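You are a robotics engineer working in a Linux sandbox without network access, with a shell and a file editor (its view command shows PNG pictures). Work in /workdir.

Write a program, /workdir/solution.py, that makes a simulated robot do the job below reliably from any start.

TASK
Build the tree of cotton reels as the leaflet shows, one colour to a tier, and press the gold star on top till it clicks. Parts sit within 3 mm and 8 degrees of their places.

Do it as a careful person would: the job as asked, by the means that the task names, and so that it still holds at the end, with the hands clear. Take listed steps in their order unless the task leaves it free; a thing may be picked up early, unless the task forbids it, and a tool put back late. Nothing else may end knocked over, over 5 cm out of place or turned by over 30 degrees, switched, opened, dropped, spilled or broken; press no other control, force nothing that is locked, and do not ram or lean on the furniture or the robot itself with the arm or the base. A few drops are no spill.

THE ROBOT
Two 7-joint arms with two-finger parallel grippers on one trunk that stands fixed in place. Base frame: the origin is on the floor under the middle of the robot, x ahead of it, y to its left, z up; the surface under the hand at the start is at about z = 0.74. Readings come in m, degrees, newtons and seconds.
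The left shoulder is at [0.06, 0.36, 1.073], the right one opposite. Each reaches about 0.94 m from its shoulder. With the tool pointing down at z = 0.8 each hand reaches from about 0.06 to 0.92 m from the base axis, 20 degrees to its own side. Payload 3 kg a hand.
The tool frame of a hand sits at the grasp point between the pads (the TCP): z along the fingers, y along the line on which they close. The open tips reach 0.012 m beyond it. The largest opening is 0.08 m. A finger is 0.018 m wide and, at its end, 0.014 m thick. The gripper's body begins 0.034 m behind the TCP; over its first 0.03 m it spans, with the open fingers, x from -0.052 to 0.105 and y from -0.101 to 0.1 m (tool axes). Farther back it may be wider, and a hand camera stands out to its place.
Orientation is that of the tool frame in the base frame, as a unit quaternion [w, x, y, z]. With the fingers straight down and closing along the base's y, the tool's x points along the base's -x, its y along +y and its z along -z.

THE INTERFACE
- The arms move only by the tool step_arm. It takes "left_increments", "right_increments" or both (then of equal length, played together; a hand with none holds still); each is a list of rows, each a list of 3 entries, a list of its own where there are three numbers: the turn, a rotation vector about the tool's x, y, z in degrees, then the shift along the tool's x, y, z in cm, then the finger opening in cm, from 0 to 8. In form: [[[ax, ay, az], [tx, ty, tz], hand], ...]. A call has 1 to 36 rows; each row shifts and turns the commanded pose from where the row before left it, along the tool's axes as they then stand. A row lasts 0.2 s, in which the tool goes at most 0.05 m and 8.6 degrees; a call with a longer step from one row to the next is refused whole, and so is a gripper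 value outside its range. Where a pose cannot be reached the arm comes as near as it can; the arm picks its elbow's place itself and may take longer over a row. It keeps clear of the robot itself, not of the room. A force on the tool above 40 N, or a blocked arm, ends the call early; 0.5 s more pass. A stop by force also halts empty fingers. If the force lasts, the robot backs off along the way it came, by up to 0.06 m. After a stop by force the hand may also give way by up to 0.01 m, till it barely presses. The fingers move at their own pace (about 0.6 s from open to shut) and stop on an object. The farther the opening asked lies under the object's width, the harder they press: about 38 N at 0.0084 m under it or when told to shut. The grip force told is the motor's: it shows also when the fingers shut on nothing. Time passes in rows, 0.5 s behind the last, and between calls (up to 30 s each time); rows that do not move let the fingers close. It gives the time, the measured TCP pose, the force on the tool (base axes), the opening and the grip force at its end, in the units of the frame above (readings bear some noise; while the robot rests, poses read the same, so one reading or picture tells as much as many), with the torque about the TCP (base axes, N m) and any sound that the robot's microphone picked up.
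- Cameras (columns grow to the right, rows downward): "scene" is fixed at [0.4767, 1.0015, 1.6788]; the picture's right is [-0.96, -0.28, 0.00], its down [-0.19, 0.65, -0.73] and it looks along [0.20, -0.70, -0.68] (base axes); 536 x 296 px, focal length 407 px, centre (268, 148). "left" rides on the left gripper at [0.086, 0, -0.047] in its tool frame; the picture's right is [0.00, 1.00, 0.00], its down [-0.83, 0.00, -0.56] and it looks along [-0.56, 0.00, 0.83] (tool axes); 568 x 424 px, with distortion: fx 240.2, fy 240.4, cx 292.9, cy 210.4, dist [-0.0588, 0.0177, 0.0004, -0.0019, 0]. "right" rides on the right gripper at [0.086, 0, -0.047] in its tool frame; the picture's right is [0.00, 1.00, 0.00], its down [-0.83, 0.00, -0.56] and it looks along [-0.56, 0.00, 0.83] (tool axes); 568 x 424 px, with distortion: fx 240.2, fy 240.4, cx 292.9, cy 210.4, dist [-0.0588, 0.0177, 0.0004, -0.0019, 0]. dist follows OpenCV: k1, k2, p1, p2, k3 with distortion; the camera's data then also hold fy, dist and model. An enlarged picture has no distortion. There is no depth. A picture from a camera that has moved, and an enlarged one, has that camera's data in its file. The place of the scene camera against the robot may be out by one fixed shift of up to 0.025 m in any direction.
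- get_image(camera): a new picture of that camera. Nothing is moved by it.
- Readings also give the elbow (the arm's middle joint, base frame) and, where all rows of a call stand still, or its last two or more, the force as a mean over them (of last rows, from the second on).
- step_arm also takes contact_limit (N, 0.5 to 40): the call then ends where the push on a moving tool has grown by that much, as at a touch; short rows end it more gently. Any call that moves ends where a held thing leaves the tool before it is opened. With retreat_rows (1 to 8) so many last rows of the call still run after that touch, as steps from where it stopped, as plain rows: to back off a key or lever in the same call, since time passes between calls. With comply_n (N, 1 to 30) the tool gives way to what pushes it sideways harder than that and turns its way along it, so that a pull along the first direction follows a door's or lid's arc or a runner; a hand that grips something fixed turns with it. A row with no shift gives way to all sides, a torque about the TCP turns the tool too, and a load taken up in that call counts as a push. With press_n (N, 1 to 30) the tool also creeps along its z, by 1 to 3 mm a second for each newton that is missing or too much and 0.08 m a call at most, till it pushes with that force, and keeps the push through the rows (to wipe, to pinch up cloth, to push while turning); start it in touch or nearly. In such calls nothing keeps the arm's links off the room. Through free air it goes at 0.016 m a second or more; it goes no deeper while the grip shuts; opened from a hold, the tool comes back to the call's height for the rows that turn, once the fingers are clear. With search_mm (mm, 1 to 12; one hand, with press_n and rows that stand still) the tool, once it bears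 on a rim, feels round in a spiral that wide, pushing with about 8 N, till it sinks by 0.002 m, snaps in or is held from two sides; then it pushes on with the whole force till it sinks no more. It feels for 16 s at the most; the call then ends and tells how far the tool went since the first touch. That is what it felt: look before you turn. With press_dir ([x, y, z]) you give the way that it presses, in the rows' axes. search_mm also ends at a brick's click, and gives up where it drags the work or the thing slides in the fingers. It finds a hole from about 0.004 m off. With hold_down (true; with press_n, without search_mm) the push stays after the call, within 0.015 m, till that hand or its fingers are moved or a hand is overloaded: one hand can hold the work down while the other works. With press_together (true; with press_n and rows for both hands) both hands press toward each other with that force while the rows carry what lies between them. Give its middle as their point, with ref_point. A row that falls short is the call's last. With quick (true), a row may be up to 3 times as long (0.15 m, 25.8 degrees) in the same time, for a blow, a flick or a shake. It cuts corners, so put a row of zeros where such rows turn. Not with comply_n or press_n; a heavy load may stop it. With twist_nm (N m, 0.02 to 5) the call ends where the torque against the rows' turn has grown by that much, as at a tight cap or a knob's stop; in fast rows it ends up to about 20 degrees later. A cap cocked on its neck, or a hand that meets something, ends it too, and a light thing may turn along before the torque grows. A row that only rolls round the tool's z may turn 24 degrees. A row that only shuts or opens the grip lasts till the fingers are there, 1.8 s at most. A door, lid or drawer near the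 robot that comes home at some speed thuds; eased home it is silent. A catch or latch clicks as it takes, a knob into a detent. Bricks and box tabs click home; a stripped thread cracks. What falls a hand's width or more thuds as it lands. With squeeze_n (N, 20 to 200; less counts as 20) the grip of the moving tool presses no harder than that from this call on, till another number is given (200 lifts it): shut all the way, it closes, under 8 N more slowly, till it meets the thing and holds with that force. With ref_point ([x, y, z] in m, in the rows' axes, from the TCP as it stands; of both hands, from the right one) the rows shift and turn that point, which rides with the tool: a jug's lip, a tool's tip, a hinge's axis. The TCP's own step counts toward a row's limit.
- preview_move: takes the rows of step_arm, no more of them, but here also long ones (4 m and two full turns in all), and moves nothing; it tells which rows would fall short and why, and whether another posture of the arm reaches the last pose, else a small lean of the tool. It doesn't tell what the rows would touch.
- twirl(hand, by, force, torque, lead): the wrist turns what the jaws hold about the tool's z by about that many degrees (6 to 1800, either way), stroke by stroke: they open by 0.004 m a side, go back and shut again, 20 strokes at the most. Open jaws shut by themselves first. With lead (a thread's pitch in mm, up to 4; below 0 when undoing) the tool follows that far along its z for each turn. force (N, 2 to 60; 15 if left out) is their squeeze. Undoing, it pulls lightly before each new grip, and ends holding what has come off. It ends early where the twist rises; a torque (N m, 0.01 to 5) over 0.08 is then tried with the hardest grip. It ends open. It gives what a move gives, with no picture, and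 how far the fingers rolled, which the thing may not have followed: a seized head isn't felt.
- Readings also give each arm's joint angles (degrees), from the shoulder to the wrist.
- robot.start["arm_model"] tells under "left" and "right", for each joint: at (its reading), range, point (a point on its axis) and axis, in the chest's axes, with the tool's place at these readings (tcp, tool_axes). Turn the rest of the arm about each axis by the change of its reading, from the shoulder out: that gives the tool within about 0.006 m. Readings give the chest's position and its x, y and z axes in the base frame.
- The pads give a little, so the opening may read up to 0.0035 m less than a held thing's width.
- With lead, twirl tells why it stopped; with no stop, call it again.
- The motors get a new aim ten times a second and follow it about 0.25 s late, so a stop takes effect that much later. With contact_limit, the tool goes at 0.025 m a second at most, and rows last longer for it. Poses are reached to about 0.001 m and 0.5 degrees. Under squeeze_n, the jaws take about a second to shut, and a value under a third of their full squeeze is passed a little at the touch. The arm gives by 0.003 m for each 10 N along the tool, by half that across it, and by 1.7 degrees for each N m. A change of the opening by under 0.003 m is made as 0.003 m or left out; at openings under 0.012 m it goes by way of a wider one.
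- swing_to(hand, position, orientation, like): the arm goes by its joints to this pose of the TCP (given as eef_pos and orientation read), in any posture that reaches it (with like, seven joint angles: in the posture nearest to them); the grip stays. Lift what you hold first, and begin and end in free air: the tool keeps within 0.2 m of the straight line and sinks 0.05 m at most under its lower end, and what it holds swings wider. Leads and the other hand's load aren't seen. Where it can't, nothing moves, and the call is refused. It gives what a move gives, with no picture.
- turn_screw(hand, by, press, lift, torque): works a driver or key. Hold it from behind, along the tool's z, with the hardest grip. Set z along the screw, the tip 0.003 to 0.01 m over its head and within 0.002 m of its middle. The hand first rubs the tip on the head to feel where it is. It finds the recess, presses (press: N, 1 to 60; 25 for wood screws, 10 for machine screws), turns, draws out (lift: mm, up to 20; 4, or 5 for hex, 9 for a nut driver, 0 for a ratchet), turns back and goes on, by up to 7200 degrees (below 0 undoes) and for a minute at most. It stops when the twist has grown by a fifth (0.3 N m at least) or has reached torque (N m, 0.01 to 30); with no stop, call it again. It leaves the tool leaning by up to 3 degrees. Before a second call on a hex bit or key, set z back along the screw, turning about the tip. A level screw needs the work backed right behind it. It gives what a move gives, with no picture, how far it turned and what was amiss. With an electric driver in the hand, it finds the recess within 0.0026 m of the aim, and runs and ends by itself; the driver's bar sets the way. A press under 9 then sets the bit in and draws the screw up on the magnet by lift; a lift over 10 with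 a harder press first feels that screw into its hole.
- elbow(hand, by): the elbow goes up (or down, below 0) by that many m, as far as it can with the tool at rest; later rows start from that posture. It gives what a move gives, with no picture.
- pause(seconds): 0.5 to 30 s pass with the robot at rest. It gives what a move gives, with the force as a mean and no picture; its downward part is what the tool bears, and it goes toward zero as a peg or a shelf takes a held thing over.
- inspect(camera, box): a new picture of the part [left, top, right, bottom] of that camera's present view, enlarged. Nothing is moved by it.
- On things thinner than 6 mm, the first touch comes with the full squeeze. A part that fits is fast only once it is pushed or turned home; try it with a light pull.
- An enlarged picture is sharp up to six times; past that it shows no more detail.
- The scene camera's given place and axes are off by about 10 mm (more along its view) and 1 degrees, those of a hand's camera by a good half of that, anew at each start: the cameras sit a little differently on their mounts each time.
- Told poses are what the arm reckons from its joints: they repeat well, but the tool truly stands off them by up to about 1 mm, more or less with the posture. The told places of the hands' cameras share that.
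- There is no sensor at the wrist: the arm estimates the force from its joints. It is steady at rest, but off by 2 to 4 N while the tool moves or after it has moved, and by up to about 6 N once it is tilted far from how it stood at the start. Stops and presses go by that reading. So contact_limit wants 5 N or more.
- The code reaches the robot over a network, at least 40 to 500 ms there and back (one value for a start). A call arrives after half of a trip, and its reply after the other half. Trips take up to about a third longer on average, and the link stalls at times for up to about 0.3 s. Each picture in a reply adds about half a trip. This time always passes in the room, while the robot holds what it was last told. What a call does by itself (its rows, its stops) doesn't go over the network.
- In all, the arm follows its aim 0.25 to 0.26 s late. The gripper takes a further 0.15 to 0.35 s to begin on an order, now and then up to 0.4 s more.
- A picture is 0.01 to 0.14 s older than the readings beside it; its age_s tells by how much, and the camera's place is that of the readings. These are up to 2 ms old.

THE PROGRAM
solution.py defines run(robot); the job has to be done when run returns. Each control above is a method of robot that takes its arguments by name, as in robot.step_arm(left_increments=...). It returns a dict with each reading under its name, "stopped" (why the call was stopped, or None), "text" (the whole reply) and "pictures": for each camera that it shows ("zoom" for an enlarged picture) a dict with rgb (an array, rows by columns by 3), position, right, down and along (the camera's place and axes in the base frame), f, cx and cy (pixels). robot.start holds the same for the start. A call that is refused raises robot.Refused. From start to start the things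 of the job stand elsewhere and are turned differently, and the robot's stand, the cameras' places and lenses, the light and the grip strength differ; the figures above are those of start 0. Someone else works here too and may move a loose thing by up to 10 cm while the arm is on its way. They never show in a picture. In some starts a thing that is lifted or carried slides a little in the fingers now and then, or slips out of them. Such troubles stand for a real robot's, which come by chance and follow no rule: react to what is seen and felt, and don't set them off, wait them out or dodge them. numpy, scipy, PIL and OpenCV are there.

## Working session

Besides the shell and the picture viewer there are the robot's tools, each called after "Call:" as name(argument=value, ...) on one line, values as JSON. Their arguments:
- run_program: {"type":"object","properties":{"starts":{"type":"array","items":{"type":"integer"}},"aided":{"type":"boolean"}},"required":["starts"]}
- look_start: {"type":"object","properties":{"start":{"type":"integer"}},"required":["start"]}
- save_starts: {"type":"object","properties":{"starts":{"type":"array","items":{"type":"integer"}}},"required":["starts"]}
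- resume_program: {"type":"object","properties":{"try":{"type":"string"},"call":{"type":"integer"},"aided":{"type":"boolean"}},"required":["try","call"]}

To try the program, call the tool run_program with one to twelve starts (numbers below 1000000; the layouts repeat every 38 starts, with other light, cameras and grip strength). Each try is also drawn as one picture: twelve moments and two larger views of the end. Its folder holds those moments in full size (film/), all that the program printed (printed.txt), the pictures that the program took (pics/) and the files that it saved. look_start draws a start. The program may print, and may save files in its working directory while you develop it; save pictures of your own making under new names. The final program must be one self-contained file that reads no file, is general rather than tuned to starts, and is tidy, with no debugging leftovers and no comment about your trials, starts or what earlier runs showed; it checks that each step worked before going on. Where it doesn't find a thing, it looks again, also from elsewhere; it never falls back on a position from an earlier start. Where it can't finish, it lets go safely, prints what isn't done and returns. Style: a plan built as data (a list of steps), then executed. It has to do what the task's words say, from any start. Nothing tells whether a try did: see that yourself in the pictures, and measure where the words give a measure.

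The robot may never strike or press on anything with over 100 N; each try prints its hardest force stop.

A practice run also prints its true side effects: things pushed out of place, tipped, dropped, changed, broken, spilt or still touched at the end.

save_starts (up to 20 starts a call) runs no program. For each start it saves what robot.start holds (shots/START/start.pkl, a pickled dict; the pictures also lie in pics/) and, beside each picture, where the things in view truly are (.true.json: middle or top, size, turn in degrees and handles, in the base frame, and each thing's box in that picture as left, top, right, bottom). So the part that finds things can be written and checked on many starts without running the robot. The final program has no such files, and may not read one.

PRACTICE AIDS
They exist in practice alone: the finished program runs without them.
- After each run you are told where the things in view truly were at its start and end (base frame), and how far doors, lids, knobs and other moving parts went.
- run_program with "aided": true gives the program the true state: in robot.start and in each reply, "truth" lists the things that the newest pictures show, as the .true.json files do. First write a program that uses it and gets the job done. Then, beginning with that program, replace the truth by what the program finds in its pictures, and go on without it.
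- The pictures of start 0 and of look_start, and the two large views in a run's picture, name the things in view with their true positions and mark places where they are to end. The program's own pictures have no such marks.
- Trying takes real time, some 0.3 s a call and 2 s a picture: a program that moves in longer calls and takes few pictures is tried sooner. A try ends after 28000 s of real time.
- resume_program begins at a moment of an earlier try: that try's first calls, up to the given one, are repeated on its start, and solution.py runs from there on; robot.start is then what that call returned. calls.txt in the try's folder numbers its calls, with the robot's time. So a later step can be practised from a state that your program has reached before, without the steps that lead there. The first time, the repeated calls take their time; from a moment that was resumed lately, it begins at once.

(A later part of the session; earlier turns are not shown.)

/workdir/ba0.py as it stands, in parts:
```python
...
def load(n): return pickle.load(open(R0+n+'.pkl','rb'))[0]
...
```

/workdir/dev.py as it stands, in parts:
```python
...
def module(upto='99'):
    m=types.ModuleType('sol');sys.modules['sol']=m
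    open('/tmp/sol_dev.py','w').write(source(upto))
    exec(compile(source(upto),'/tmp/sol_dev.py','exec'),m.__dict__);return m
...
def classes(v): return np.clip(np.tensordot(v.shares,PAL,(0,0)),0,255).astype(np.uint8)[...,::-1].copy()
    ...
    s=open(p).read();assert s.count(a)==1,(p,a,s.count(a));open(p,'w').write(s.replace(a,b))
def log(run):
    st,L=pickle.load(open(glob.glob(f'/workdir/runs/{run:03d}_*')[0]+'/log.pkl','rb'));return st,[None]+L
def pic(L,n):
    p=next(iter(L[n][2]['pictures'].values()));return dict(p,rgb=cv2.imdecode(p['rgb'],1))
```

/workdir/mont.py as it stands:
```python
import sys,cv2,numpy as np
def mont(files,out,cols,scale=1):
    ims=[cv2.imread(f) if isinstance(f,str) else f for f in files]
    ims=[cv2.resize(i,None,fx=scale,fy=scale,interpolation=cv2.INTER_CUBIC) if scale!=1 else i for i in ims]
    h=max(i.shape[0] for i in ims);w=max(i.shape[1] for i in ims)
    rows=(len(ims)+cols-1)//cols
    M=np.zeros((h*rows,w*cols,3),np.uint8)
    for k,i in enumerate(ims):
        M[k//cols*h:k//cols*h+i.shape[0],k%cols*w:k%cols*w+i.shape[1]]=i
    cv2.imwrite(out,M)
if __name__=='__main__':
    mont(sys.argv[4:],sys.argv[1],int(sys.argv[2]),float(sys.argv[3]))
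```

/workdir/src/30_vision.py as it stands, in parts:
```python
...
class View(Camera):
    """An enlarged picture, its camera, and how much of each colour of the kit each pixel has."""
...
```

Call:
run_program(starts=[1,2,3,4])

```text
start 1: the program ran to its end; ended at 154 s after 94 calls; force stops 0; side effects: none; picture: runs/012_start1/film.png
truly, at the start (base frame, m): tree base middle [0.747, 0.12, 0.779], turned -90.0 degrees; green cotton reel middle [0.62, 0.392, 0.762], turned -39.0 degrees; green cotton reel middle [0.62, 0.334, 0.762], turned -20.0 degrees; green cotton reel middle [0.597, 0.2, 0.762], turned 36.0 degrees; green cotton reel middle [0.681, 0.398, 0.762], turned 58.0 degrees; green cotton reel middle [0.616, 0.268, 0.762], turned 77.0 degrees; green cotton reel middle [0.697, 0.286, 0.762], turned 141.0 degrees; green cotton reel middle [0.741, 0.381, 0.762], turned 162.0 degrees; large round tier middle [0.849, 0.316, 0.772], turned -75.0 degrees; red cotton reel middle [0.626, -0.168, 0.762], turned -115.0 degrees; red cotton reel middle [0.589, -0.097, 0.762], turned -72.0 degrees; red cotton reel middle [0.602, 0.046, 0.762], turned -70.0 degrees; red cotton reel middle [0.69, -0.186, 0.762], turned -2.0 degrees; red cotton reel middle [0.743, -0.028, 0.762], turned 35.0 degrees; small round tier middle [0.865, -0.035, 0.772], turned -70.0 degrees; white cotton reel middle [0.738, -0.1, 0.762], turned 81.0 degrees
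truly, at the end (base frame, m): tree base middle [0.747, 0.12, 0.779], turned -90.0 degrees; green cotton reel middle [0.62, 0.392, 0.762], turned -39.0 degrees; green cotton reel middle [0.62, 0.334, 0.762], turned -20.0 degrees; green cotton reel middle [0.597, 0.2, 0.762], turned 36.0 degrees; green cotton reel middle [0.681, 0.398, 0.762], turned 58.0 degrees; green cotton reel middle [0.616, 0.268, 0.762], turned 77.0 degrees; green cotton reel middle [0.697, 0.286, 0.762], turned 141.0 degrees; green cotton reel middle [0.741, 0.381, 0.762], turned 162.0 degrees; large round tier middle [0.849, 0.316, 0.772], turned -75.0 degrees; red cotton reel middle [0.626, -0.168, 0.762], turned -115.0 degrees; red cotton reel middle [0.589, -0.097, 0.762], turned -72.0 degrees; red cotton reel middle [0.602, 0.046, 0.762], turned -70.0 degrees; red cotton reel middle [0.69, -0.186, 0.762], turned -2.0 degrees; red cotton reel middle [0.743, -0.028, 0.762], turned 35.0 degrees; small round tier middle [0.865, -0.035, 0.772], turned -70.0 degrees; white cotton reel middle [0.738, -0.1, 0.762], turned 81.0 degrees
9, 87, -10, 61, -41] 
   #78 t0.0 inspect {'camera': 'left', 'box': [159, 64, 426, 306]}
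 find_parts: 
   #79 t131.3 l rows 13  -> [0.7308, 0.2786, 0.9599] F[-0.5, 1.1, 1.2] w0.0800 q[7, 43, -2, 69, 3, 88, 5] 
   #81 t0.0 inspect {'camera': 'left', 'box': [31, 0, 557, 412]}
 find_parts: 
   #82 t135.3 l rows 10  -> [0.7108, 0.0782, 0.9584] F[0.4, 1.2, 2.0] w0.0800 q[20, 46, 2, 64, 4, 84, 21] 
   #84 t0.0 inspect {'camera': 'left', 'box': [26, 0, 562, 396]}
 find_parts: 
   #85 t140.7 l rows 17  -> [0.4196, 0.49, 1.0523] F[-0.3, 0.3, 1.2] w0.0800 q[-1, -29, -18, 149, -10, 59, -12] 
   #86 t141.5 swing_to left [0.4196, 0.4902, 1.0531] q[-2.6, -29.1, -16.5, 149.3, -9.0, 59.3, -12.7] 
   #87 t145.4 r rows 17  -> [0.7126, -0.082, 0.9569] F[-1.9, 1.5, 0.9] w0.0800 q[5, 49, 27, 64, -13, 85, 29] 
   #89 t0.0 inspect {'camera': 'right', 'box': [22, 0, 559, 397]}
 find_parts: <base [0.746 0.126 0.743] y-0 l1 s0.80>
Stopped: the left camera's views of the base do not agree
Not done: find the base and the parts; put green reel 1 of 7 on the base; put green reel 2 of 7 on the base; put green reel 3 of 7 on the base; put green reel 4 of 7 on the base; put green reel 5 of 7 on the base; put green reel 6 of 7 on the base; put green reel 7 of 7 on the base; put the large tier on the post of the base; line the large tier up with the base; put red reel 1 of 5 on the large tier; put red reel 2 of 5 on the large tier; put red reel 3 of 5 on the large tier; put red reel 4 of 5 on the large tier; put red reel 5 of 5 on the large tier; see that the large tier is still lined up; put the small tier on the post of the large tier; line the small tier up with the base; put white reel 1 of 3 on the small tier; put white reel 2 of 3 on the small tier; put white reel 3 of 3 on the small tier; see that the small tier is still lined up; put the star on the post of the small tier; press the star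 till it clicks; take the hands clear
   #90 t147.6 r rows 1  -> [0.7126, -0.082, 0.9567] F[-2.1, 1.6, 0.6] w0.0800 q[5, 49, 27, 64, -13, 85, 29] 
   #91 t148.6 r rows 2  -> [0.7126, -0.082, 0.9567] F[-1.9, 1.8, 0.6] w0.0800 q[5, 49, 27, 64, -13, 85, 29] 
   #92 t149.4 r rows 1  -> [0.7126, -0.082, 0.9567] F[-2.1, 1.7, 0.6] w0.0800 q[5, 49, 27, 64, -13, 85, 29] 
   #93 t153.4 r rows 17  -> [0.4197, -0.4897, 1.0525] F[-2.0, 0.5, 2.4] w0.0800 q[-31, -28, 11, 150, 6, 59, -25] 
   #94 t154.2 swing_to right [0.4198, -0.4896, 1.0525] q[-30.8, -28.5, 10.5, 149.6, 5.7, 58.7, -24.6] 
calls 94 cpu 4.936731881

start 2: the program ran to its end; ended at 977 s after 643 calls; force stops 0; side effects: none; picture: runs/012_start2/film.png
truly, at the start (base frame, m): tree base middle [0.747, 0.12, 0.779], turned -90.0 degrees; green cotton reel middle [0.615, 0.409, 0.762], turned -62.0 degrees; green cotton reel middle [0.606, 0.347, 0.762], turned -25.0 degrees; green cotton reel middle [0.603, 0.152, 0.762], turned -15.0 degrees; green cotton reel middle [0.678, 0.414, 0.762], turned 70.0 degrees; green cotton reel middle [0.618, 0.26, 0.762], turned 110.0 degrees; green cotton reel middle [0.7, 0.294, 0.762], turned 126.0 degrees; green cotton reel middle [0.736, 0.394, 0.762], turned 165.0 degrees; large round tier middle [0.855, 0.318, 0.772], turned -73.0 degrees; red cotton reel middle [0.608, -0.179, 0.762], turned -119.0 degrees; red cotton reel middle [0.621, -0.113, 0.762], turned -75.0 degrees; red cotton reel middle [0.598, -0.045, 0.762], turned -55.0 degrees; red cotton reel middle [0.662, -0.198, 0.762], turned -2.0 degrees; red cotton reel middle [0.744, -0.026, 0.762], turned 16.0 degrees; small round tier middle [0.865, -0.035, 0.772], turned -70.0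 degrees; white cotton reel middle [0.746, -0.087, 0.762], turned 86.0 degrees
truly, at the end (base frame, m): tree base middle [0.745, 0.121, 0.779], turned -90.0 degrees; green cotton reel middle [0.669, 0.122, 0.784], turned -135.0 degrees; green cotton reel middle [0.698, 0.182, 0.784], turned -71.0 degrees; green cotton reel middle [0.813, 0.088, 0.784], turned -30.0 degrees; green cotton reel middle [0.697, 0.063, 0.784], turned 55.0 degrees; green cotton reel middle [0.761, 0.047, 0.784], turned 110.0 degrees; green cotton reel middle [0.813, 0.154, 0.784], turned 124.0 degrees; green cotton reel middle [0.762, 0.195, 0.784], turned 148.0 degrees; large round tier middle [0.745, 0.122, 0.839], turned -91.0 degrees; red cotton reel middle [0.689, 0.122, 0.837], turned -75.0 degrees; red cotton reel middle [0.728, 0.175, 0.837], turned -46.0 degrees; red cotton reel middle [0.79, 0.089, 0.837], turned -55.0 degrees; red cotton reel middle [0.727, 0.068, 0.837], turned 12.0 degrees; red cotton reel middle [0.791, 0.154, 0.837], turned 16.0 degrees; small round tier middle [0.745, 0.121, 0.891], turned -92.0 degrees; white cotton reel middle [0.764, 0.152, 0.889], turned 25.0 degrees
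.3s]
 sight() = St([0.745  0.1219 0.9852] y-0.7 t-0.0)  [0.0s]
   #625 t954.8 l rows 18  -> [0.7446, 0.1221, 0.9839] F[0.1, -1.2, 0.3] w0.0559 q[4, 38, 21, 78, -14, 66, 26] 
   #627 t0.0 inspect {'camera': 'left', 'box': [195, 168, 389, 424]}
 check_grip(left) = None scores [0.88, 0.86] held <star [ 0.0004 -0.      0.0425] y179.8 l180.0> [0.3s]
   #629 t0.0 inspect {'camera': 'left', 'box': [205, 88, 381, 253]}
 follow_disc(left <small tier [0.7447 0.1216 0.8594] y-1.6 l0.0>) = True Fit([0.7447 0.1216 0.8591] y-1.6 l0.0 s0.91) [0.3s]
 take_aim(left <small tier [0.7447 0.1216 0.8594] y-1.6 l0.0> -1) = St([0.7452 0.1216 0.955 ] y-0.7 t0.0)  [0.7s]
   #630 t960.2 l rows 5  -> [0.7446, 0.122, 0.9838] F[0.1, -1.2, 0.2] w0.0556 q[4, 38, 21, 78, -14, 66, 26] 
   #631 t961.5 l rows 3 {'contact_limit': 10.0} -> [0.7447, 0.122, 0.9691] F[-0.5, -0.1, 1.0] w0.0556 q[4, 39, 21, 79, -14, 64, 26] 
   #632 t962.4 l rows 1  -> [0.7447, 0.1221, 0.969] F[-0.5, -0.1, 1.0] w0.0556 q[4, 39, 21, 79, -14, 64, 26] 
   #633 t963.2 l rows 1  -> [0.7461, 0.1211, 0.9687] F[-0.6, 0.0, 0.3] w0.0556 q[4, 39, 21, 79, -14, 64, 26] 
   #634 t964.1 l rows 1  -> [0.7451, 0.1222, 0.9691] F[0.0, -1.0, -0.6] w0.0556 q[4, 39, 21, 79, -14, 64, 26] 
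   #635 t965.0 l rows 1  -> [0.745, 0.1223, 0.9692] F[0.0, -1.0, -0.6] w0.0556 q[4, 39, 21, 79, -14, 64, 26] 
   #636 t967.2 l rows 8 {'contact_limit': 7.0} -> [0.745, 0.1218, 0.9555] F[0.4, 0.1, -0.9] w0.0556 q[4, 40, 21, 80, -14, 63, 26] ['heard: snap', "stopped in row 8 (left hand): the force on the tool changed by as much as was asked; the commanded pose now lies on the row's line, as far along as th"]
   #637 t968.1 l rows 1  -> [0.7451, 0.1218, 0.9559] F[0.3, 0.2, -1.1] w0.0556 q[4, 40, 21, 80, -14, 63, 26] 
   #638 t969.4 l rows 2  -> [0.7451, 0.1218, 0.9559] F[0.1, -0.4, 0.0] w0.0657 q[4, 40, 21, 80, -14, 63, 26] 
   #639 t970.2 l rows 1  -> [0.7452, 0.122, 0.9879] F[-0.6, -1.3, -0.3] w0.0657 q[4, 38, 21, 78, -14, 66, 26] 
   #641 t0.0 inspect {'camera': 'left', 'box': [215, 145, 369, 326]}
 look_at(left <star [0.7447 0.1216 0.9124] y-0.4 l0.0>) = Fit([0.7446 0.1215 0.9127] y-0.7 l0.0 s0.91)  [0.2s]
Done: put the star on the post of the small tier
Done: press the star till it clicks
   #642 t975.9 l rows 17  -> [0.4198, 0.4904, 1.0522] F[-0.9, -0.1, 1.5] w0.0657 q[-24, -28, 3, 150, 2, 58, -22] 
   #643 t976.9 swing_to left [0.4196, 0.49, 1.0533] q[-21.2, -28.0, 1.1, 149.5, 0.9, 58.6, -20.5] 
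Done: take the hands clear
calls 643 cpu 46.512688948

start 3: the program ran to its end; ended at 1 s after 2 calls; force stops 0; side effects: none; picture: runs/012_start3/film.png
truly, at the start (base frame, m): tree base middle [0.747, 0.12, 0.779], turned -90.0 degrees; green cotton reel middle [0.595, 0.398, 0.762], turned -48.0 degrees; green cotton reel middle [0.619, 0.34, 0.762], turned 13.0 degrees; green cotton reel middle [0.609, 0.247, 0.762], turned 18.0 degrees; green cotton reel middle [0.669, 0.414, 0.762], turned 48.0 degrees; green cotton reel middle [0.72, 0.34, 0.762], turned 99.0 degrees; green cotton reel middle [0.717, 0.279, 0.762], turned 145.0 degrees; green cotton reel middle [0.726, 0.411, 0.762], turned 178.0 degrees; large round tier middle [0.854, 0.33, 0.772], turned -73.0 degrees; red cotton reel middle [0.596, -0.176, 0.762], turned -135.0 degrees; red cotton reel middle [0.738, -0.017, 0.762], turned -98.0 degrees; red cotton reel middle [0.596, 0.011, 0.762], turned -51.0 degrees; red cotton reel middle [0.662, -0.198, 0.762], turned 6.0 degrees; red cotton reel middle [0.657, -0.138, 0.762], turned 32.0 degrees; small round tier middle [0.865, -0.035, 0.772], turned -70.0 degrees; white cotton reel middle [0.672, -0.084, 0.762], turned 90.0 degrees
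truly, at the end (base frame, m): tree base middle [0.747, 0.12, 0.779], turned -90.0 degrees; green cotton reel middle [0.595, 0.398, 0.762], turned -48.0 degrees; green cotton reel middle [0.619, 0.34, 0.762], turned 13.0 degrees; green cotton reel middle [0.609, 0.247, 0.762], turned 18.0 degrees; green cotton reel middle [0.669, 0.414, 0.762], turned 48.0 degrees; green cotton reel middle [0.72, 0.34, 0.762], turned 99.0 degrees; green cotton reel middle [0.717, 0.279, 0.762], turned 145.0 degrees; green cotton reel middle [0.726, 0.411, 0.762], turned 178.0 degrees; large round tier middle [0.854, 0.33, 0.772], turned -73.0 degrees; red cotton reel middle [0.596, -0.176, 0.762], turned -135.0 degrees; red cotton reel middle [0.738, -0.017, 0.762], turned -98.0 degrees; red cotton reel middle [0.596, 0.011, 0.762], turned -51.0 degrees; red cotton reel middle [0.662, -0.198, 0.762], turned 6.0 degrees; red cotton reel middle [0.657, -0.138, 0.762], turned 32.0 degrees; small round tier middle [0.865, -0.035, 0.772], turned -70.0 degrees; white cotton reel middle [0.672, -0.084, 0.762], turned 90.0 degrees
Stopped: 8.01 is not a number from 0 to 8
Not done: find the base and the parts; put green reel 1 of 7 on the base; put green reel 2 of 7 on the base; put green reel 3 of 7 on the base; put green reel 4 of 7 on the base; put green reel 5 of 7 on the base; put green reel 6 of 7 on the base; put green reel 7 of 7 on the base; put the large tier on the post of the base; line the large tier up with the base; put red reel 1 of 5 on the large tier; put red reel 2 of 5 on the large tier; put red reel 3 of 5 on the large tier; put red reel 4 of 5 on the large tier; put red reel 5 of 5 on the large tier; see that the large tier is still lined up; put the small tier on the post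 of the large tier; line the small tier up with the base; put white reel 1 of 3 on the small tier; put white reel 2 of 3 on the small tier; put white reel 3 of 3 on the small tier; see that the small tier is still lined up; put the star on the post of the small tier; press the star till it clicks; take the hands clear
calls 0 cpu 0.406116642

start 4: the program ran to its end; ended at 460 s after 328 calls; force stops 0; side effects: none; picture: runs/012_start4/film.png
truly, at the start (base frame, m): tree base middle [0.747, 0.12, 0.779], turned -90.0 degrees; green cotton reel middle [0.612, 0.411, 0.762], turned -58.0 degrees; green cotton reel middle [0.616, 0.33, 0.762], turned -29.0 degrees; green cotton reel middle [0.587, 0.206, 0.762], turned 22.0 degrees; green cotton reel middle [0.672, 0.416, 0.762], turned 48.0 degrees; green cotton reel middle [0.714, 0.343, 0.762], turned 95.0 degrees; green cotton reel middle [0.715, 0.258, 0.762], turned 144.0 degrees; green cotton reel middle [0.737, 0.406, 0.762], turned 168.0 degrees; large round tier middle [0.839, 0.33, 0.772], turned -81.0 degrees; red cotton reel middle [0.604, -0.183, 0.762], turned -118.0 degrees; red cotton reel middle [0.617, -0.107, 0.762], turned -88.0 degrees; red cotton reel middle [0.611, -0.006, 0.762], turned -70.0 degrees; red cotton reel middle [0.671, -0.184, 0.762], turned -1.0 degrees; red cotton reel middle [0.676, -0.114, 0.762], turned 1.0 degrees; small round tier middle [0.881, -0.035, 0.772], turned -75.0 degrees; white cotton reel middle [0.751, -0.067, 0.762], turned 75.0 degrees
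truly, at the end (base frame, m): tree base middle [0.744, 0.12, 0.779], turned -90.0 degrees; green cotton reel middle [0.612, 0.411, 0.762], turned -58.0 degrees; green cotton reel middle [0.76, 0.194, 0.784], turned -29.0 degrees; green cotton reel middle [0.813, 0.088, 0.784], turned -8.0 degrees; green cotton reel middle [0.696, 0.18, 0.784], turned 89.0 degrees; green cotton reel middle [0.761, 0.047, 0.784], turned 65.0 degrees; green cotton reel middle [0.812, 0.153, 0.784], turned -127.0 degrees; green cotton reel middle [0.732, 0.354, 0.756], turned 176.0 degrees; large round tier middle [0.839, 0.33, 0.772], turned -81.0 degrees; red cotton reel middle [0.604, -0.183, 0.762], turned -118.0 degrees; red cotton reel middle [0.617, -0.107, 0.762], turned -88.0 degrees; red cotton reel middle [0.611, -0.006, 0.762], turned -70.0 degrees; red cotton reel middle [0.671, -0.184, 0.762], turned -1.0 degrees; red cotton reel middle [0.676, -0.114, 0.762], turned 1.0 degrees; small round tier middle [0.881, -0.035, 0.772], turned -75.0 degrees; white cotton reel middle [0.751, -0.067, 0.762], turned 75.0 degrees
, 32, -6, 112, 5, 36, 21] 
   #315 t444.2 l rows 9  -> [0.6788, 0.4168, 0.8997] F[-0.4, 2.6, -1.9] w0.0597 q[-4, 35, -2, 91, 1, 74, 0] 
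   #317 t0.0 inspect {'camera': 'left', 'box': [105, 0, 479, 364]}
 find_parts: <green reel [0.612 0.411 0.74 ] y-0 l0 s0.97>
 choose_carry(green reel [0.6975 0.0608 0.7623] y0.3 l0.0) = Carry(0.56 left <green reel [0.6719 0.4162 0.7402] y1.3 l0.0> St([0.6719 0.4162 0.7732] y30.0 t0.0) -> [0.6975 0.0608 0.7623] y0.3 l0.0)  [0.4s]
   #318 t448.7 l rows 9  -> [0.674, 0.4157, 0.8298] F[-0.9, 1.9, -0.2] w0.0499 q[0, 32, -6, 112, 5, 36, 21] 
   #320 t0.0 inspect {'camera': 'left', 'box': [247, 154, 343, 280]}
 look_at(left <green reel [0.6719 0.4162 0.7402] y1.3 l0.0>) = Fit([0.6719 0.4162 0.7402] y1.3 l0.0 s0.00)  [0.1s]
Trying again: the green reel is no longer where it was
   #321 t450.9 l rows 1  -> [0.674, 0.4157, 0.831] F[-2.1, 1.3, -0.1] w0.0499 q[0, 32, -6, 112, 5, 36, 21] 
   #322 t452.2 l rows 2  -> [0.674, 0.4157, 0.8309] F[-2.0, 1.2, -0.2] w0.0597 q[0, 32, -6, 112, 5, 36, 21] 
   #323 t453.0 l rows 1  -> [0.674, 0.4157, 0.8309] F[-2.0, 1.2, -0.2] w0.0597 q[0, 32, -6, 112, 5, 36, 21] 
Stopped: no green reel could be seated
Not done: put green reel 6 of 7 on the base; put green reel 7 of 7 on the base; put the large tier on the post of the base; line the large tier up with the base; put red reel 1 of 5 on the large tier; put red reel 2 of 5 on the large tier; put red reel 3 of 5 on the large tier; put red reel 4 of 5 on the large tier; put red reel 5 of 5 on the large tier; see that the large tier is still lined up; put the small tier on the post of the large tier; line the small tier up with the base; put white reel 1 of 3 on the small tier; put white reel 2 of 3 on the small tier; put white reel 3 of 3 on the small tier; see that the small tier is still lined up; put the star on the post of the small tier; press the star till it clicks; take the hands clear
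   #324 t453.8 l rows 1  -> [0.674, 0.4157, 0.8309] F[-1.9, 1.2, 0.0] w0.0597 q[0, 32, -6, 112, 5, 36, 21] 
   #325 t455.1 l rows 2  -> [0.6738, 0.4158, 0.8319] F[-2.0, 1.1, -0.9] w0.0698 q[0, 32, -6, 112, 5, 36, 21] 
   #326 t455.9 l rows 1  -> [0.6738, 0.4158, 0.8319] F[-2.1, 0.9, -0.7] w0.0698 q[0, 32, -6, 112, 5, 36, 21] 
   #327 t459.1 l rows 13  -> [0.4216, 0.4892, 1.0535] F[0.2, 1.1, 0.1] w0.0698 q[-6, -28, -13, 149, -8, 59, -13] 
   #328 t460.1 swing_to left [0.4201, 0.49, 1.053] q[-2.7, -29.1, -16.2, 149.3, -9.4, 59.2, -12.3] 
calls 328 cpu 24.631538682
```

```bash
cd /workdir && cat > t11.py <<'E'
from dev import *
from mont import mont
S=module();st,L=log(12) if 0 else (None,None)
E
python3 - <<'E'
import re
s=open('/workdir/dev.py').read()
s=s.replace('''def log(run):
    st,L=pickle.load(open(glob.glob(f'/workdir/runs/{run:03d}_*')[0]+'/log.pkl','rb'));return st,[None]+L''','''def folder(run,start='*'): return glob.glob(f'/workdir/runs/{run:03d}_start{start}')[0]
def log(run,start='*'):
    st,L=pickle.load(open(folder(run,start)+'/log.pkl','rb'));return st,[None]+L
def mounts(run,start='*'):
    import re
    out={}
    for l in open(folder(run,start)+'/printed.txt'):
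        m=re.match(r' calibrate\\((\\w+)\\) = None (\\(.*\\)) \\[',l)
        if m: out[m[1]]=eval(m[2],{'array':np.array})
    return out''')
open('/workdir/dev.py','w').write(s)
E
cat > t11.py <<'E'
from dev import *
from mont import mont
S=module();st,L=log(12,1)
ims=[]
for n in [n for n,e in enumerate(L) if e and e[0]=='inspect'][:4]:
    v=S.View(pic(L,n));ims+=[v.smooth[...,::-1].astype(np.uint8),classes(v)]
    print(n,L[n][1],v.size)
mont([cv2.resize(i,(640,480)) for i in ims],'v/a.png',4,0.75)
E
python3 t11.py; grep -v "^   #" runs/012_start1/printed.txt | head -12; grep -n "" runs/012_start4/printed.txt | grep -B32 -A8 -m1 "Trying again" | cut -c1-260
```

```text
5 {'camera': 'left', 'box': [32, 0, 557, 412]} [568 421]
8 {'camera': 'left', 'box': [24, 0, 561, 396]} [568 421]
13 {'camera': 'right', 'box': [22, 0, 559, 397]} [568 421]
18 {'camera': 'left', 'box': [160, 66, 423, 319]} [568 421]
 find_parts: 
 find_parts: 
 find_parts: <base [0.745 0.126 0.743] y-0 l1 s0.79>
 find_parts: 
 find_parts: 
 find_parts: 
 find_parts: <base [0.753 0.115 0.723] y-0 l1 s0.97>
 find_parts: 
 find_parts: 
 find_parts: <base [0.745 0.126 0.743] y-0 l1 s0.79>
 find_parts: 
 find_parts: 
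165: sight() = St([0.7607 0.1947 0.8502] y-15.0 t0.1)  [0.0s]
166:   #143 t221.5 l rows 11  -> [0.7608, 0.1942, 0.8496] F[-0.5, 2.7, 0.2] w0.0320 q[12, 45, 1, 84, -1, 50, -1] 
167:   #145 t0.0 inspect {'camera': 'left', 'box': [228, 205, 355, 400]}
168: check_grip(left) = None scores [0.92, 0.94] held <green reel [-0.0005 -0.0001  0.0329] y163.2 l179.8> [0.2s]
169:   #147 t0.0 inspect {'camera': 'left', 'box': [0, 7, 342, 316]}
170: follow_disc(left <base [0.7448 0.1199 0.7403] y0.2 l0.0>) = True Fit([0.7448 0.1199 0.7396] y0.2 l0.1 s0.88) [0.1s]
171: take_aim(left <base [0.7448 0.1199 0.7403] y0.2 l0.0> 5) = St([0.761  0.1943 0.7952] y-15.0 t0.1)  [0.5s]
172:   #148 t226.2 l rows 5  -> [0.7607, 0.1944, 0.8497] F[-0.6, 2.8, 0.2] w0.0320 q[12, 45, 1, 84, -1, 50, -1] 
173:   #149 t228.2 l rows 7 {'contact_limit': 10.0} -> [0.7607, 0.1942, 0.8174] F[-1.3, 1.9, -0.1] w0.0320 q[12, 49, 1, 84, -1, 48, -1] 
174:   #150 t231.0 l rows 10 {'contact_limit': 7.0} -> [0.7615, 0.1941, 0.7945] F[-0.4, 1.2, 1.3] w0.0320 q[12, 51, 1, 83, -1, 46, -1] ["stopped in row 10 (left hand): the force on the tool changed by as much as was asked; the commanded pose now lies on the ro
175:   #151 t231.8 l rows 1  -> [0.7614, 0.1941, 0.7945] F[-0.8, 1.2, 1.4] w0.0320 q[12, 51, 1, 83, -1, 46, -1] 
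176:   #152 t233.1 l rows 2  -> [0.7615, 0.1941, 0.7945] F[-0.8, 1.1, 1.2] w0.0417 q[12, 51, 1, 83, -1, 46, -1] 
177:   #153 t234.1 l rows 2  -> [0.7612, 0.1943, 0.8363] F[-0.4, 1.7, -1.5] w0.0417 q[12, 47, 1, 84, -1, 49, -1] 
178:   #155 t0.0 inspect {'camera': 'left', 'box': [242, 169, 343, 305]}
179: look_at(left <green reel [0.7615 0.194  0.7623] y1.9 l0.0>) = Fit([0.7617 0.1939 0.7615] y1.0 l0.0 s0.90)  [0.1s]
180:Done: put green reel 4 of 7 on the base
181:   #156 t238.2 l rows 10  -> [0.7416, 0.4061, 0.8977] F[-0.3, 1.8, -0.5] w0.0417 q[-1, 49, -4, 68, 3, 84, -1] 
182:   #158 t0.0 inspect {'camera': 'left', 'box': [107, 0, 482, 367]}
183: find_parts: <green reel [0.612 0.411 0.74 ] y1 l0 s0.87> <green reel [0.737 0.406 0.74 ] y-2 l0 s0.88> <green reel [0.672 0.416 0.74 ] y-1 l0 s0.98> <large tier [0.84 0.33 0.74] y10 l0 s0.87>
184: choose_carry(green reel [0.6973 0.1792 0.7623] y0.2 l0.0) = Carry(0.11 left <green reel [0.7369 0.4063 0.7402] y-2.1 l0.0> St([0.7369 0.4063 0.7732] y0.0 t0.0) -> [0.6973 0.1792 0.7623] y0.2 l0.0)  [0.6s]
185:   #159 t242.5 l rows 7  -> [0.737, 0.4058, 0.8285] F[0.9, 0.8, 0.1] w0.0499 q[-1, 40, -3, 96, 3, 43, -6] 
186:   #161 t0.0 inspect {'camera': 'left', 'box': [246, 157, 342, 283]}
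187: look_at(left <green reel [0.7369 0.4063 0.7402] y-2.1 l0.0>) = Fit([0.7375 0.4062 0.7392] y-2.2 l0.1 s0.98)  [0.1s]
188:   #162 t245.5 l rows 5  -> [0.7369, 0.4057, 0.8284] F[0.9, 0.8, 0.0] w0.0499 q[-1, 40, -3, 96, 3, 43, -6] 
189:   #163 t246.3 l rows 1  -> [0.7378, 0.4061, 0.8287] F[-0.7, 0.3, -0.2] w0.0499 q[-1, 41, -3, 96, 3, 43, -6] 
190:   #164 t249.4 l rows 12 {'contact_limit': 10.0} -> [0.7376, 0.4055, 0.7728] F[0.2, 1.7, 0.2] w0.0499 q[-1, 47, -3, 94, 4, 38, -6] 
191:   #165 t251.3 l rows 2  -> [0.7376, 0.4056, 0.7727] F[0.1, 1.8, 0.0] w0.0320 q[-1, 47, -3, 94, 4, 38, -6] 
192:   #167 t0.0 inspect {'camera': 'left', 'box': [230, 212, 358, 398]}
193: look_at(left <green reel [0.7375 0.4062 0.7392] y-2.2 l0.1>) = Fit([0.7377 0.4057 0.7395] y-1.5 l0.0 s0.99)  [0.1s]
194: pick() = None <green reel [-0.0001  0.0002  0.0332] y-178.5 l179.9> [0.3s]
195: sight() = St([0.6971 0.179  0.8506] y-15.0 t0.1)  [0.0s]
196:   #168 t254.2 l rows 12  -> [0.7325, 0.3795, 0.8491] F[-1.0, 0.3, 0.2] w0.0008 q[1, 38, -3, 98, 2, 44, -5] ['stopped in row 4 (left hand): the held thing left the tool; the commanded pose is now the measured one']
197:Trying again: the left hand's move ended early: stopped in row 4 (left hand): the held thing left the tool; the commanded pose is now the measured one
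198:   #169 t255.1 l rows 1  -> [0.7322, 0.3794, 0.8493] F[2.1, 0.1, 0.4] w0.0000 q[1, 37, -2, 98, 2, 44, -5] 
199:   #170 t256.5 l rows 2  -> [0.7322, 0.3794, 0.8493] F[2.0, 0.1, 0.4] w0.0101 q[1, 37, -2, 98, 2, 44, -5] 
200:   #171 t257.3 l rows 1  -> [0.7322, 0.3794, 0.8493] F[2.0, 0.2, 0.4] w0.0101 q[1, 37, -2, 98, 2, 44, -5] 
201:   #172 t259.3 l rows 7  -> [0.6776, 0.4167, 0.899] F[1.0, 1.4, 0.3] w0.0101 q[-1, 35, -5, 91, 3, 74, -2] 
202:   #174 t0.0 inspect {'camera': 'left', 'box': [105, 0, 479, 366]}
203: find_parts: <green reel [0.612 0.411 0.74 ] y2 l0 s0.99> <green reel [0.672 0.416 0.74 ] y1 l0 s0.86> <small tier [0.809 0.325 0.74 ] y10 l0 s0.45>
204: choose_carry(green reel [0.6973 0.1792 0.7623] y0.2 l0.0) = Carry(0.50 left <green reel [0.6719 0.4162 0.7402] y1.3 l0.0> St([0.6719 0.4162 0.7732] y30.0 t0.0) -> [0.6973 0.1792 0.7623] y0.2 l0.0)  [0.5s]
205:   #175 t263.9 l rows 9  -> [0.6717, 0.4163, 0.8294] F[0.4, 3.1, 1.9] w0.0499 q[3, 32, -9, 113, 8, 36, 20] 
```

View /workdir/v/a.png

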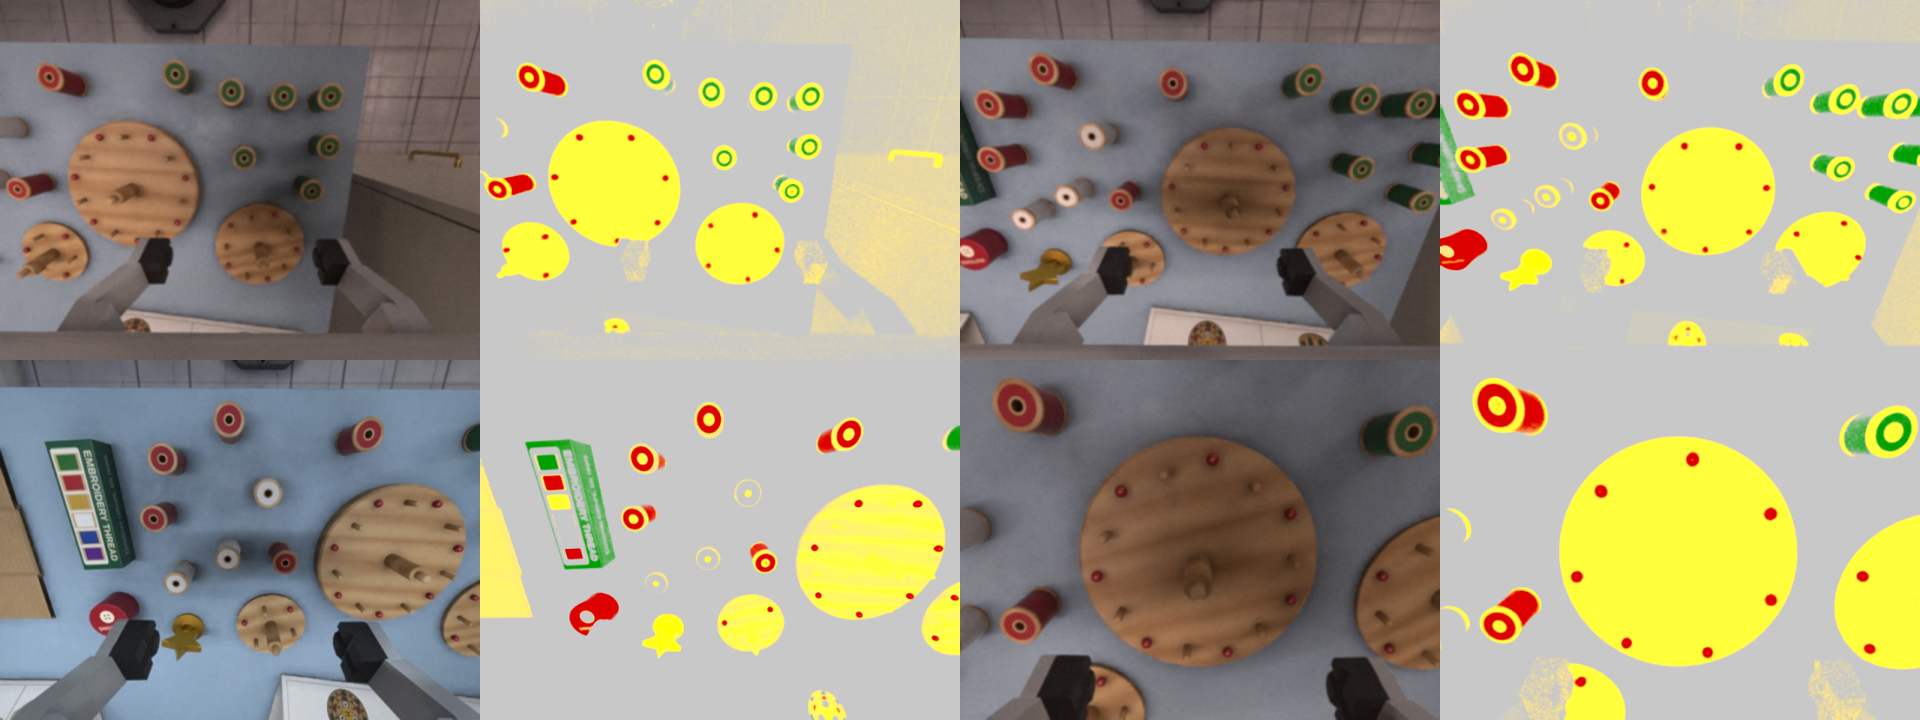

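```bash
cd /workdir && grep -n "" runs/012_start4/printed.txt | sed -n 205,262p | cut -c1-240;  grep -v "^   #" runs/012_start2/printed.txt | grep -i "trying\|relay\|calib\|choose" | cut -c1-240
```

```text
205:   #175 t263.9 l rows 9  -> [0.6717, 0.4163, 0.8294] F[0.4, 3.1, 1.9] w0.0499 q[3, 32, -9, 113, 8, 36, 20] 
206:   #177 t0.0 inspect {'camera': 'left', 'box': [244, 157, 340, 282]}
207: look_at(left <green reel [0.6719 0.4162 0.7402] y1.3 l0.0>) = Fit([0.6719 0.4162 0.7402] y1.3 l0.0 s0.00)  [0.1s]
208:Trying again: the green reel is no longer where it was
209:   #178 t266.1 l rows 1  -> [0.6716, 0.4162, 0.8295] F[0.5, 3.1, 2.1] w0.0499 q[3, 32, -9, 113, 8, 36, 20] 
210:   #179 t267.6 l rows 2  -> [0.6716, 0.4162, 0.8295] F[0.5, 3.0, 2.1] w0.0601 q[3, 32, -9, 113, 8, 36, 20] 
211:   #180 t268.4 l rows 1  -> [0.6716, 0.4162, 0.8295] F[0.4, 3.0, 2.0] w0.0601 q[3, 32, -9, 113, 8, 36, 20] 
212:   #181 t270.8 l rows 9  -> [0.6769, 0.4171, 0.8993] F[1.2, 1.3, -2.8] w0.0601 q[-2, 35, -5, 91, 2, 74, -1] 
213:   #183 t0.0 inspect {'camera': 'left', 'box': [105, 0, 479, 365]}
214: find_parts: <green reel [0.612 0.411 0.74 ] y-1 l0 s0.98> <green reel [0.626 0.352 0.74 ] y2 l0 s0.89>
215: choose_carry(green reel [0.6973 0.1792 0.7623] y0.2 l0.0) = Carry(0.50 left <green reel [0.6719 0.4162 0.7402] y1.3 l0.0> St([0.6719 0.4162 0.7732] y30.0 t0.0) -> [0.6973 0.1792 0.7623] y0.2 l0.0)  [0.5s]
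216:   #184 t275.4 l rows 9  -> [0.6719, 0.4158, 0.83] F[0.3, 0.7, -0.9] w0.0499 q[3, 32, -8, 113, 7, 36, 20] 
217:   #186 t0.0 inspect {'camera': 'left', 'box': [245, 156, 341, 281]}
218: look_at(left <green reel [0.6719 0.4162 0.7402] y1.3 l0.0>) = Fit([0.6719 0.4162 0.7402] y1.3 l0.0 s0.00)  [0.1s]
219:Trying again: the green reel is no longer where it was
220:   #187 t277.6 l rows 1  -> [0.6719, 0.4158, 0.83] F[0.5, 0.7, -0.9] w0.0499 q[3, 32, -8, 113, 7, 36, 20] 
221:   #188 t279.1 l rows 2  -> [0.6719, 0.4158, 0.83] F[0.5, 0.7, -0.9] w0.0601 q[3, 32, -8, 113, 7, 36, 20] 
222:   #189 t279.9 l rows 1  -> [0.6719, 0.4158, 0.83] F[0.4, 0.5, -1.0] w0.0601 q[3, 32, -8, 113, 7, 36, 20] 
223:   #190 t282.3 l rows 9  -> [0.632, 0.3516, 0.8992] F[0.1, -0.6, -0.5] w0.0601 q[3, 27, -2, 104, 1, 68, 0] 
224:   #192 t0.0 inspect {'camera': 'left', 'box': [105, 0, 479, 365]}
225: find_parts: <green reel [0.626 0.352 0.74 ] y-1 l0 s0.87> <green reel [0.612 0.411 0.74 ] y2 l0 s0.90>
226: choose_carry(green reel [0.6973 0.1792 0.7623] y0.2 l0.0) = Carry(0.63 left <green reel [0.6262 0.352  0.7402] y-1.1 l0.0> St([0.6262 0.352  0.7732] y-60.0 t0.0) -> [0.6973 0.1792 0.7623] y0.2 l0.0)  [0.5s]
227:   #193 t287.5 l rows 13  -> [0.6262, 0.3527, 0.8294] F[0.6, 2.7, -1.0] w0.0499 q[-8, 26, 8, 124, -6, 31, -55] 
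228:   #195 t0.0 inspect {'camera': 'left', 'box': [245, 157, 340, 282]}
229: look_at(left <green reel [0.6262 0.352  0.7402] y-1.1 l0.0>) = Fit([0.6266 0.3514 0.7394] y-0.6 l0.1 s0.97)  [0.1s]
230:   #196 t290.5 l rows 5  -> [0.627, 0.3507, 0.8295] F[0.4, 2.2, -1.3] w0.0499 q[-7, 26, 8, 123, -6, 32, -55] 
231:   #197 t291.4 l rows 1  -> [0.626, 0.3522, 0.8292] F[-1.0, 1.6, -0.7] w0.0499 q[-8, 26, 8, 124, -6, 31, -55] 
232:   #198 t292.2 l rows 1  -> [0.6267, 0.3508, 0.8294] F[0.1, 2.3, -1.3] w0.0499 q[-7, 26, 8, 123, -6, 32, -55] 
233:   #199 t295.2 l rows 12 {'contact_limit': 10.0} -> [0.6265, 0.3516, 0.7733] F[-0.2, 0.5, 0.1] w0.0499 q[-6, 33, 7, 122, -8, 26, -54] 
234:   #200 t297.3 l rows 2  -> [0.6265, 0.3515, 0.7733] F[-0.1, 0.6, 0.1] w0.0320 q[-6, 33, 7, 122, -8, 26, -54] 
235:   #202 t0.0 inspect {'camera': 'left', 'box': [229, 212, 356, 396]}
236: look_at(left <green reel [0.6266 0.3514 0.7394] y-0.6 l0.1>) = Fit([0.6266 0.351  0.7396] y-1.5 l0.1 s0.96)  [0.1s]
237: pick() = None <green reel [-0.0005 -0.0001  0.0337] y121.5 l179.8> [0.3s]
238: sight() = St([0.6968 0.1794 0.8511] y-15.0 t-0.1)  [0.0s]
239:   #203 t301.8 l rows 12  -> [0.6967, 0.1789, 0.8505] F[-1.1, 2.6, -0.2] w0.0320 q[14, 36, 3, 101, -2, 43, 2] 
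240:   #205 t0.0 inspect {'camera': 'left', 'box': [228, 204, 354, 397]}
241: check_grip(left) = None scores [0.92, 0.91] held <green reel [-0.0005  0.0003  0.0339] y121.8 l179.7> [0.2s]
242:   #207 t0.0 inspect {'camera': 'left', 'box': [93, 122, 374, 356]}
243: follow_disc(left <base [0.7445 0.1205 0.7403] y0.3 l0.0>) = True Fit([0.7445 0.1205 0.7396] y0.3 l0.1 s0.76) [0.2s]
244: take_aim(left <base [0.7445 0.1205 0.7403] y0.3 l0.0> 6) = St([0.6965 0.1795 0.7962] y-15.0 t-0.3)  [0.5s]
245:   #208 t306.5 l rows 5  -> [0.6967, 0.1791, 0.8506] F[-0.5, 0.6, -0.7] w0.0320 q[14, 36, 3, 101, -2, 43, 2] 
246:   #209 t308.5 l rows 7 {'contact_limit': 10.0} -> [0.6966, 0.1794, 0.8173] F[0.3, 1.7, 2.8] w0.0320 q[14, 39, 2, 101, -2, 40, 2] 
247:   #210 t311.1 l rows 10 {'contact_limit': 7.0} -> [0.6973, 0.1793, 0.7952] F[-2.5, 2.4, 8.4] w0.0320 q[14, 42, 2, 100, -3, 38, 2] 
248:   #211 t311.9 l rows 1  -> [0.6967, 0.1796, 0.7952] F[1.2, 0.3, -0.8] w0.0320 q[14, 42, 2, 100, -3, 38, 3] 
249:   #212 t313.3 l rows 2  -> [0.6965, 0.1797, 0.7949] F[0.2, 0.6, 0.6] w0.0417 q[14, 42, 2, 100, -3, 39, 3] 
250:   #213 t314.4 l rows 2  -> [0.6966, 0.1797, 0.8367] F[-0.9, 2.2, -1.8] w0.0417 q[14, 37, 3, 101, -2, 42, 2] 
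251:   #215 t0.0 inspect {'camera': 'left', 'box': [242, 169, 343, 306]}
252: look_at(left <green reel [0.6968 0.1797 0.7623] y43.2 l0.0>) = Fit([0.6966 0.1794 0.7615] y43.4 l0.0 s0.87)  [0.1s]
253:Done: put green reel 5 of 7 on the base
254:   #216 t318.6 l rows 11  -> [0.6773, 0.4165, 0.8993] F[-0.5, 1.9, -1.5] w0.0417 q[-2, 35, -4, 91, 3, 74, -2] 
255:   #218 t0.0 inspect {'camera': 'left', 'box': [107, 0, 480, 366]}
256: find_parts: <green reel [0.612 0.411 0.74 ] y1 l0 s0.98>
257: choose_carry(green reel [0.6975 0.0608 0.7623] y0.3 l0.0) = Carry(0.56 left <green reel [0.6719 0.4162 0.7402] y1.3 l0.0> St([0.6719 0.4162 0.7732] y30.0 t0.0) -> [0.6975 0.0608 0.7623] y0.3 l0.0)  [0.5s]
258:   #219 t323.0 l rows 9  -> [0.6723, 0.4164, 0.8291] F[-1.3, 2.0, 1.0] w0.0499 q[3, 32, -8, 113, 7, 36, 20] 
259:   #221 t0.0 inspect {'camera': 'left', 'box': [245, 156, 340, 282]}
260: look_at(left <green reel [0.6719 0.4162 0.7402] y1.3 l0.0>) = Fit([0.6719 0.4162 0.7402] y1.3 l0.0 s0.00)  [0.1s]
261:Trying again: the green reel is no longer where it was
262:   #222 t325.2 l rows 1  -> [0.6723, 0.4163, 0.8291] F[-1.1, 2.0, 1.2] w0.0499 q[3, 32, -8, 113, 7, 36, 20] 
 calibrate(left) = None (array([ 0.0003, -0.0007,  0.0011, -0.4062, -0.3628, -0.0839]), array([-0.0197,  0.2263])) [0.8s]
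 calibrate(right) = None (array([-0.0045, -0.0041, -0.0009, -0.1311, -0.2212,  0.0705]), array([ 0.0205, -0.0039])) [0.8s]
 choose_carry(green reel [0.8152 0.1527 0.7614] y-0.1 l0.0) = Carry(0.51 left <green reel [0.7    0.2942 0.7393] y-1.6 l0.0> St([0.6999 0.2942 0.7723] y-15.0 t0.0) -> [0.8152 0.1527 0.7614] y-0.1 l0.0)  [0.6s]
 choose_carry(green reel [0.8155 0.0869 0.7614] y0.0 l0.0) = Carry(1.22 left <green reel [0.6031 0.1522 0.7393] y1.1 l0.0> St([0.6031 0.1522 0.7723] y-30.0 t8.0) -> [0.8155 0.0869 0.7614] y0.0 l0.0)  [0.6s]
 choose_carry(green reel [0.7635 0.0458 0.7614] y0.2 l0.0) = Carry(0.23 left <green reel [0.6181 0.2605 0.7393] y1.9 l0.0> St([0.618  0.2605 0.7723] y0.0 t0.0) -> [0.7635 0.0458 0.7614] y0.2 l0.0)  [0.6s]
 choose_carry(green reel [0.7628 0.1945 0.7614] y0.3 l0.0) = Carry(0.11 left <green reel [0.7366 0.3942 0.7394] y1.3 l0.0> St([0.7366 0.3942 0.7724] y0.0 t0.0) -> [0.7628 0.1945 0.7614] y0.3 l0.0)  [0.6s]
 choose_carry(green reel [0.6988 0.1793 0.7614] y0.2 l0.0) = Carry(0.44 left <green reel [0.6064 0.3471 0.7393] y2.3 l0.0> St([0.6064 0.3471 0.7723] y30.0 t0.0) -> [0.6988 0.1793 0.7614] y0.2 l0.0)  [0.5s]
 choose_carry(green reel [0.6991 0.0606 0.7614] y0.2 l0.0) = Carry(0.23 left <green reel [0.6784 0.4136 0.7393] y2.2 l0.0> St([0.6784 0.4136 0.7723] y0.0 t0.0) -> [0.6991 0.0606 0.7614] y0.2 l0.0)  [0.5s]
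 choose_carry(green reel [0.6702 0.1207 0.7614] y0.3 l0.0) = Carry(0.77 left <green reel [0.6158 0.4091 0.7393] y1.4 l0.0> St([0.6158 0.4091 0.7723] y0.0 t0.0) -> [0.6702 0.1207 0.7614] y0.3 l0.0)  [0.5s]
 relay(<large tier [0.8551 0.3186 0.7395] y16.9 l0.1> [0.746  0.1211 0.8064] y-0.1 l0.0) = Carry(5.87 left <large tier [0.8551 0.3186 0.7395] y16.9 l0.1> St([0.855  0.3186 0.7825] y0.0 t8.0) -> [0.67   0.3    0.7394] y-0.1 l0.0)  [0.3s]
 choose_carry(large tier [0.746  0.1211 0.8064] y-0.1 l0.0) = Carry(5.80 left <large tier [0.8551 0.3186 0.7395] y16.9 l0.1> St([0.855  0.3186 0.7825] y0.0 t8.0) -> [0.746  0.1211 0.8064] y-0.1 l0.0)  [0.9s]
 choose_carry(red reel [0.791  0.1535 0.8144] y-0.5 l0.0) = Carry(2.80 left <red reel [ 0.7445 -0.0262  0.7393] y1.7 l0.1> St([ 0.7445 -0.0262  0.7723] y-120.0 t-10.0) -> [0.791  0.1535 0.8144] y-0.5 l0.0)  [0.6s]
 choose_carry(red reel [0.7899 0.0877 0.8144] y-0.5 l0.0) = Carry(0.29 left <red reel [ 0.5986 -0.0453  0.7393] y-2.3 l0.1> St([ 0.5985 -0.0453  0.7723] y-45.0 t0.0) -> [0.7899 0.0877 0.8144] y-0.5 l0.0)  [0.8s]
 choose_carry(red reel [0.7285 0.1745 0.8144] y-0.5 l0.0) = Carry(0.38 left <red reel [ 0.6209 -0.113   0.7393] y0.7 l0.0> St([ 0.6209 -0.113   0.7723] y-60.0 t0.0) -> [0.7285 0.1745 0.8144] y-0.5 l0.0)  [0.7s]
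 choose_carry(red reel [0.7272 0.0684 0.8144] y-0.5 l0.0) = Carry(0.93 right <red reel [ 0.6622 -0.1982  0.7393] y-0.0 l0.0> St([ 0.6622 -0.1982  0.7723] y15.0 t8.0) -> [0.7272 0.0684 0.8144] y-0.5 l0.0)  [0.6s]
 choose_carry(red reel [0.6887 0.1217 0.8144] y-0.5 l0.0) = Carry(0.37 left <red reel [ 0.6078 -0.179   0.7393] y-2.2 l0.0> St([ 0.6078 -0.179   0.7723] y-45.0 t0.0) -> [0.6887 0.1217 0.8144] y-0.5 l0.0)  [0.5s]
 relay(<small tier [ 0.8651 -0.0354  0.7392] y20.0 l0.1> [0.7451 0.1217 0.8594] y-0.5 l0.0) = Carry(17.80 right <small tier [ 0.8651 -0.0354  0.7392] y20.0 l0.1> St([ 0.865  -0.0354  0.7872] y210.0 t-48.0) -> [0.65   0.29   0.7394] y-0.5 l0
 choose_carry(small tier [0.7451 0.1217 0.8594] y-0.5 l0.0) = Carry(12.28 right <small tier [ 0.8651 -0.0354  0.7392] y20.0 l0.1> St([ 0.8651 -0.0354  0.7822] y195.0 t-28.0) -> [0.7451 0.1217 0.8594] y-0.5 l0.0)  [1.4s]
 choose_carry(white reel [0.7626 0.0907 0.8674] y-0.4 l0.0) = Carry(0.23 left <white reel [ 0.6872 -0.0681  0.7392] y-0.1 l0.0> St([ 0.6872 -0.0681  0.7722] y-45.0 t0.0) -> [0.7626 0.0907 0.8674] y-0.4 l0.0)  [0.8s]
 choose_carry(white reel [0.7627 0.1528 0.8674] y-0.4 l0.0) = Carry(2.36 left <white reel [ 0.7468 -0.0875  0.7391] y0.2 l0.0> St([ 0.7468 -0.0875  0.7721] y-45.0 t15.0) -> [0.7627 0.1528 0.8674] y-0.4 l0.0)  [0.8s]
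 choose_carry(white reel [0.7084 0.1225 0.8674] y-0.4 l0.0) = Carry(1.17 right <white reel [ 0.7411 -0.1894  0.7393] y-1.8 l0.0> St([ 0.7411 -0.1894  0.7723] y15.0 t8.0) -> [0.7084 0.1225 0.8674] y-0.4 l0.0)  [0.7s]
 relay(<star [ 0.8307 -0.1665  0.7393] y24.0 l0.0> [0.7446 0.1219 0.9124] y-0.5 l0.0) = Carry(3.93 right <star [ 0.8307 -0.1665  0.7393] y24.0 l0.0> St([ 0.8306 -0.1665  0.7845] y24.0 t8.0) -> [ 0.66   -0.13    0.7394] y-0.5 l0.0)  [0.4s]
 choose_carry(star [0.7446 0.1219 0.9124] y-0.5 l0.0) = Carry(3.93 right <star [ 0.8307 -0.1665  0.7393] y24.0 l0.0> St([ 0.8306 -0.1665  0.7845] y24.0 t8.0) -> [ 0.66   -0.13    0.7394] y-0.5 l0.0)  [0.9s]
 choose_carry(star [0.7446 0.1219 0.9124] y-0.5 l0.0) = Carry(0.66 left <star [ 0.661  -0.1302  0.7394] y0.7 l0.0> St([ 0.661  -0.1302  0.7846] y0.7 t0.0) -> [0.7446 0.1219 0.9124] y-0.5 l0.0)  [0.5s]
```

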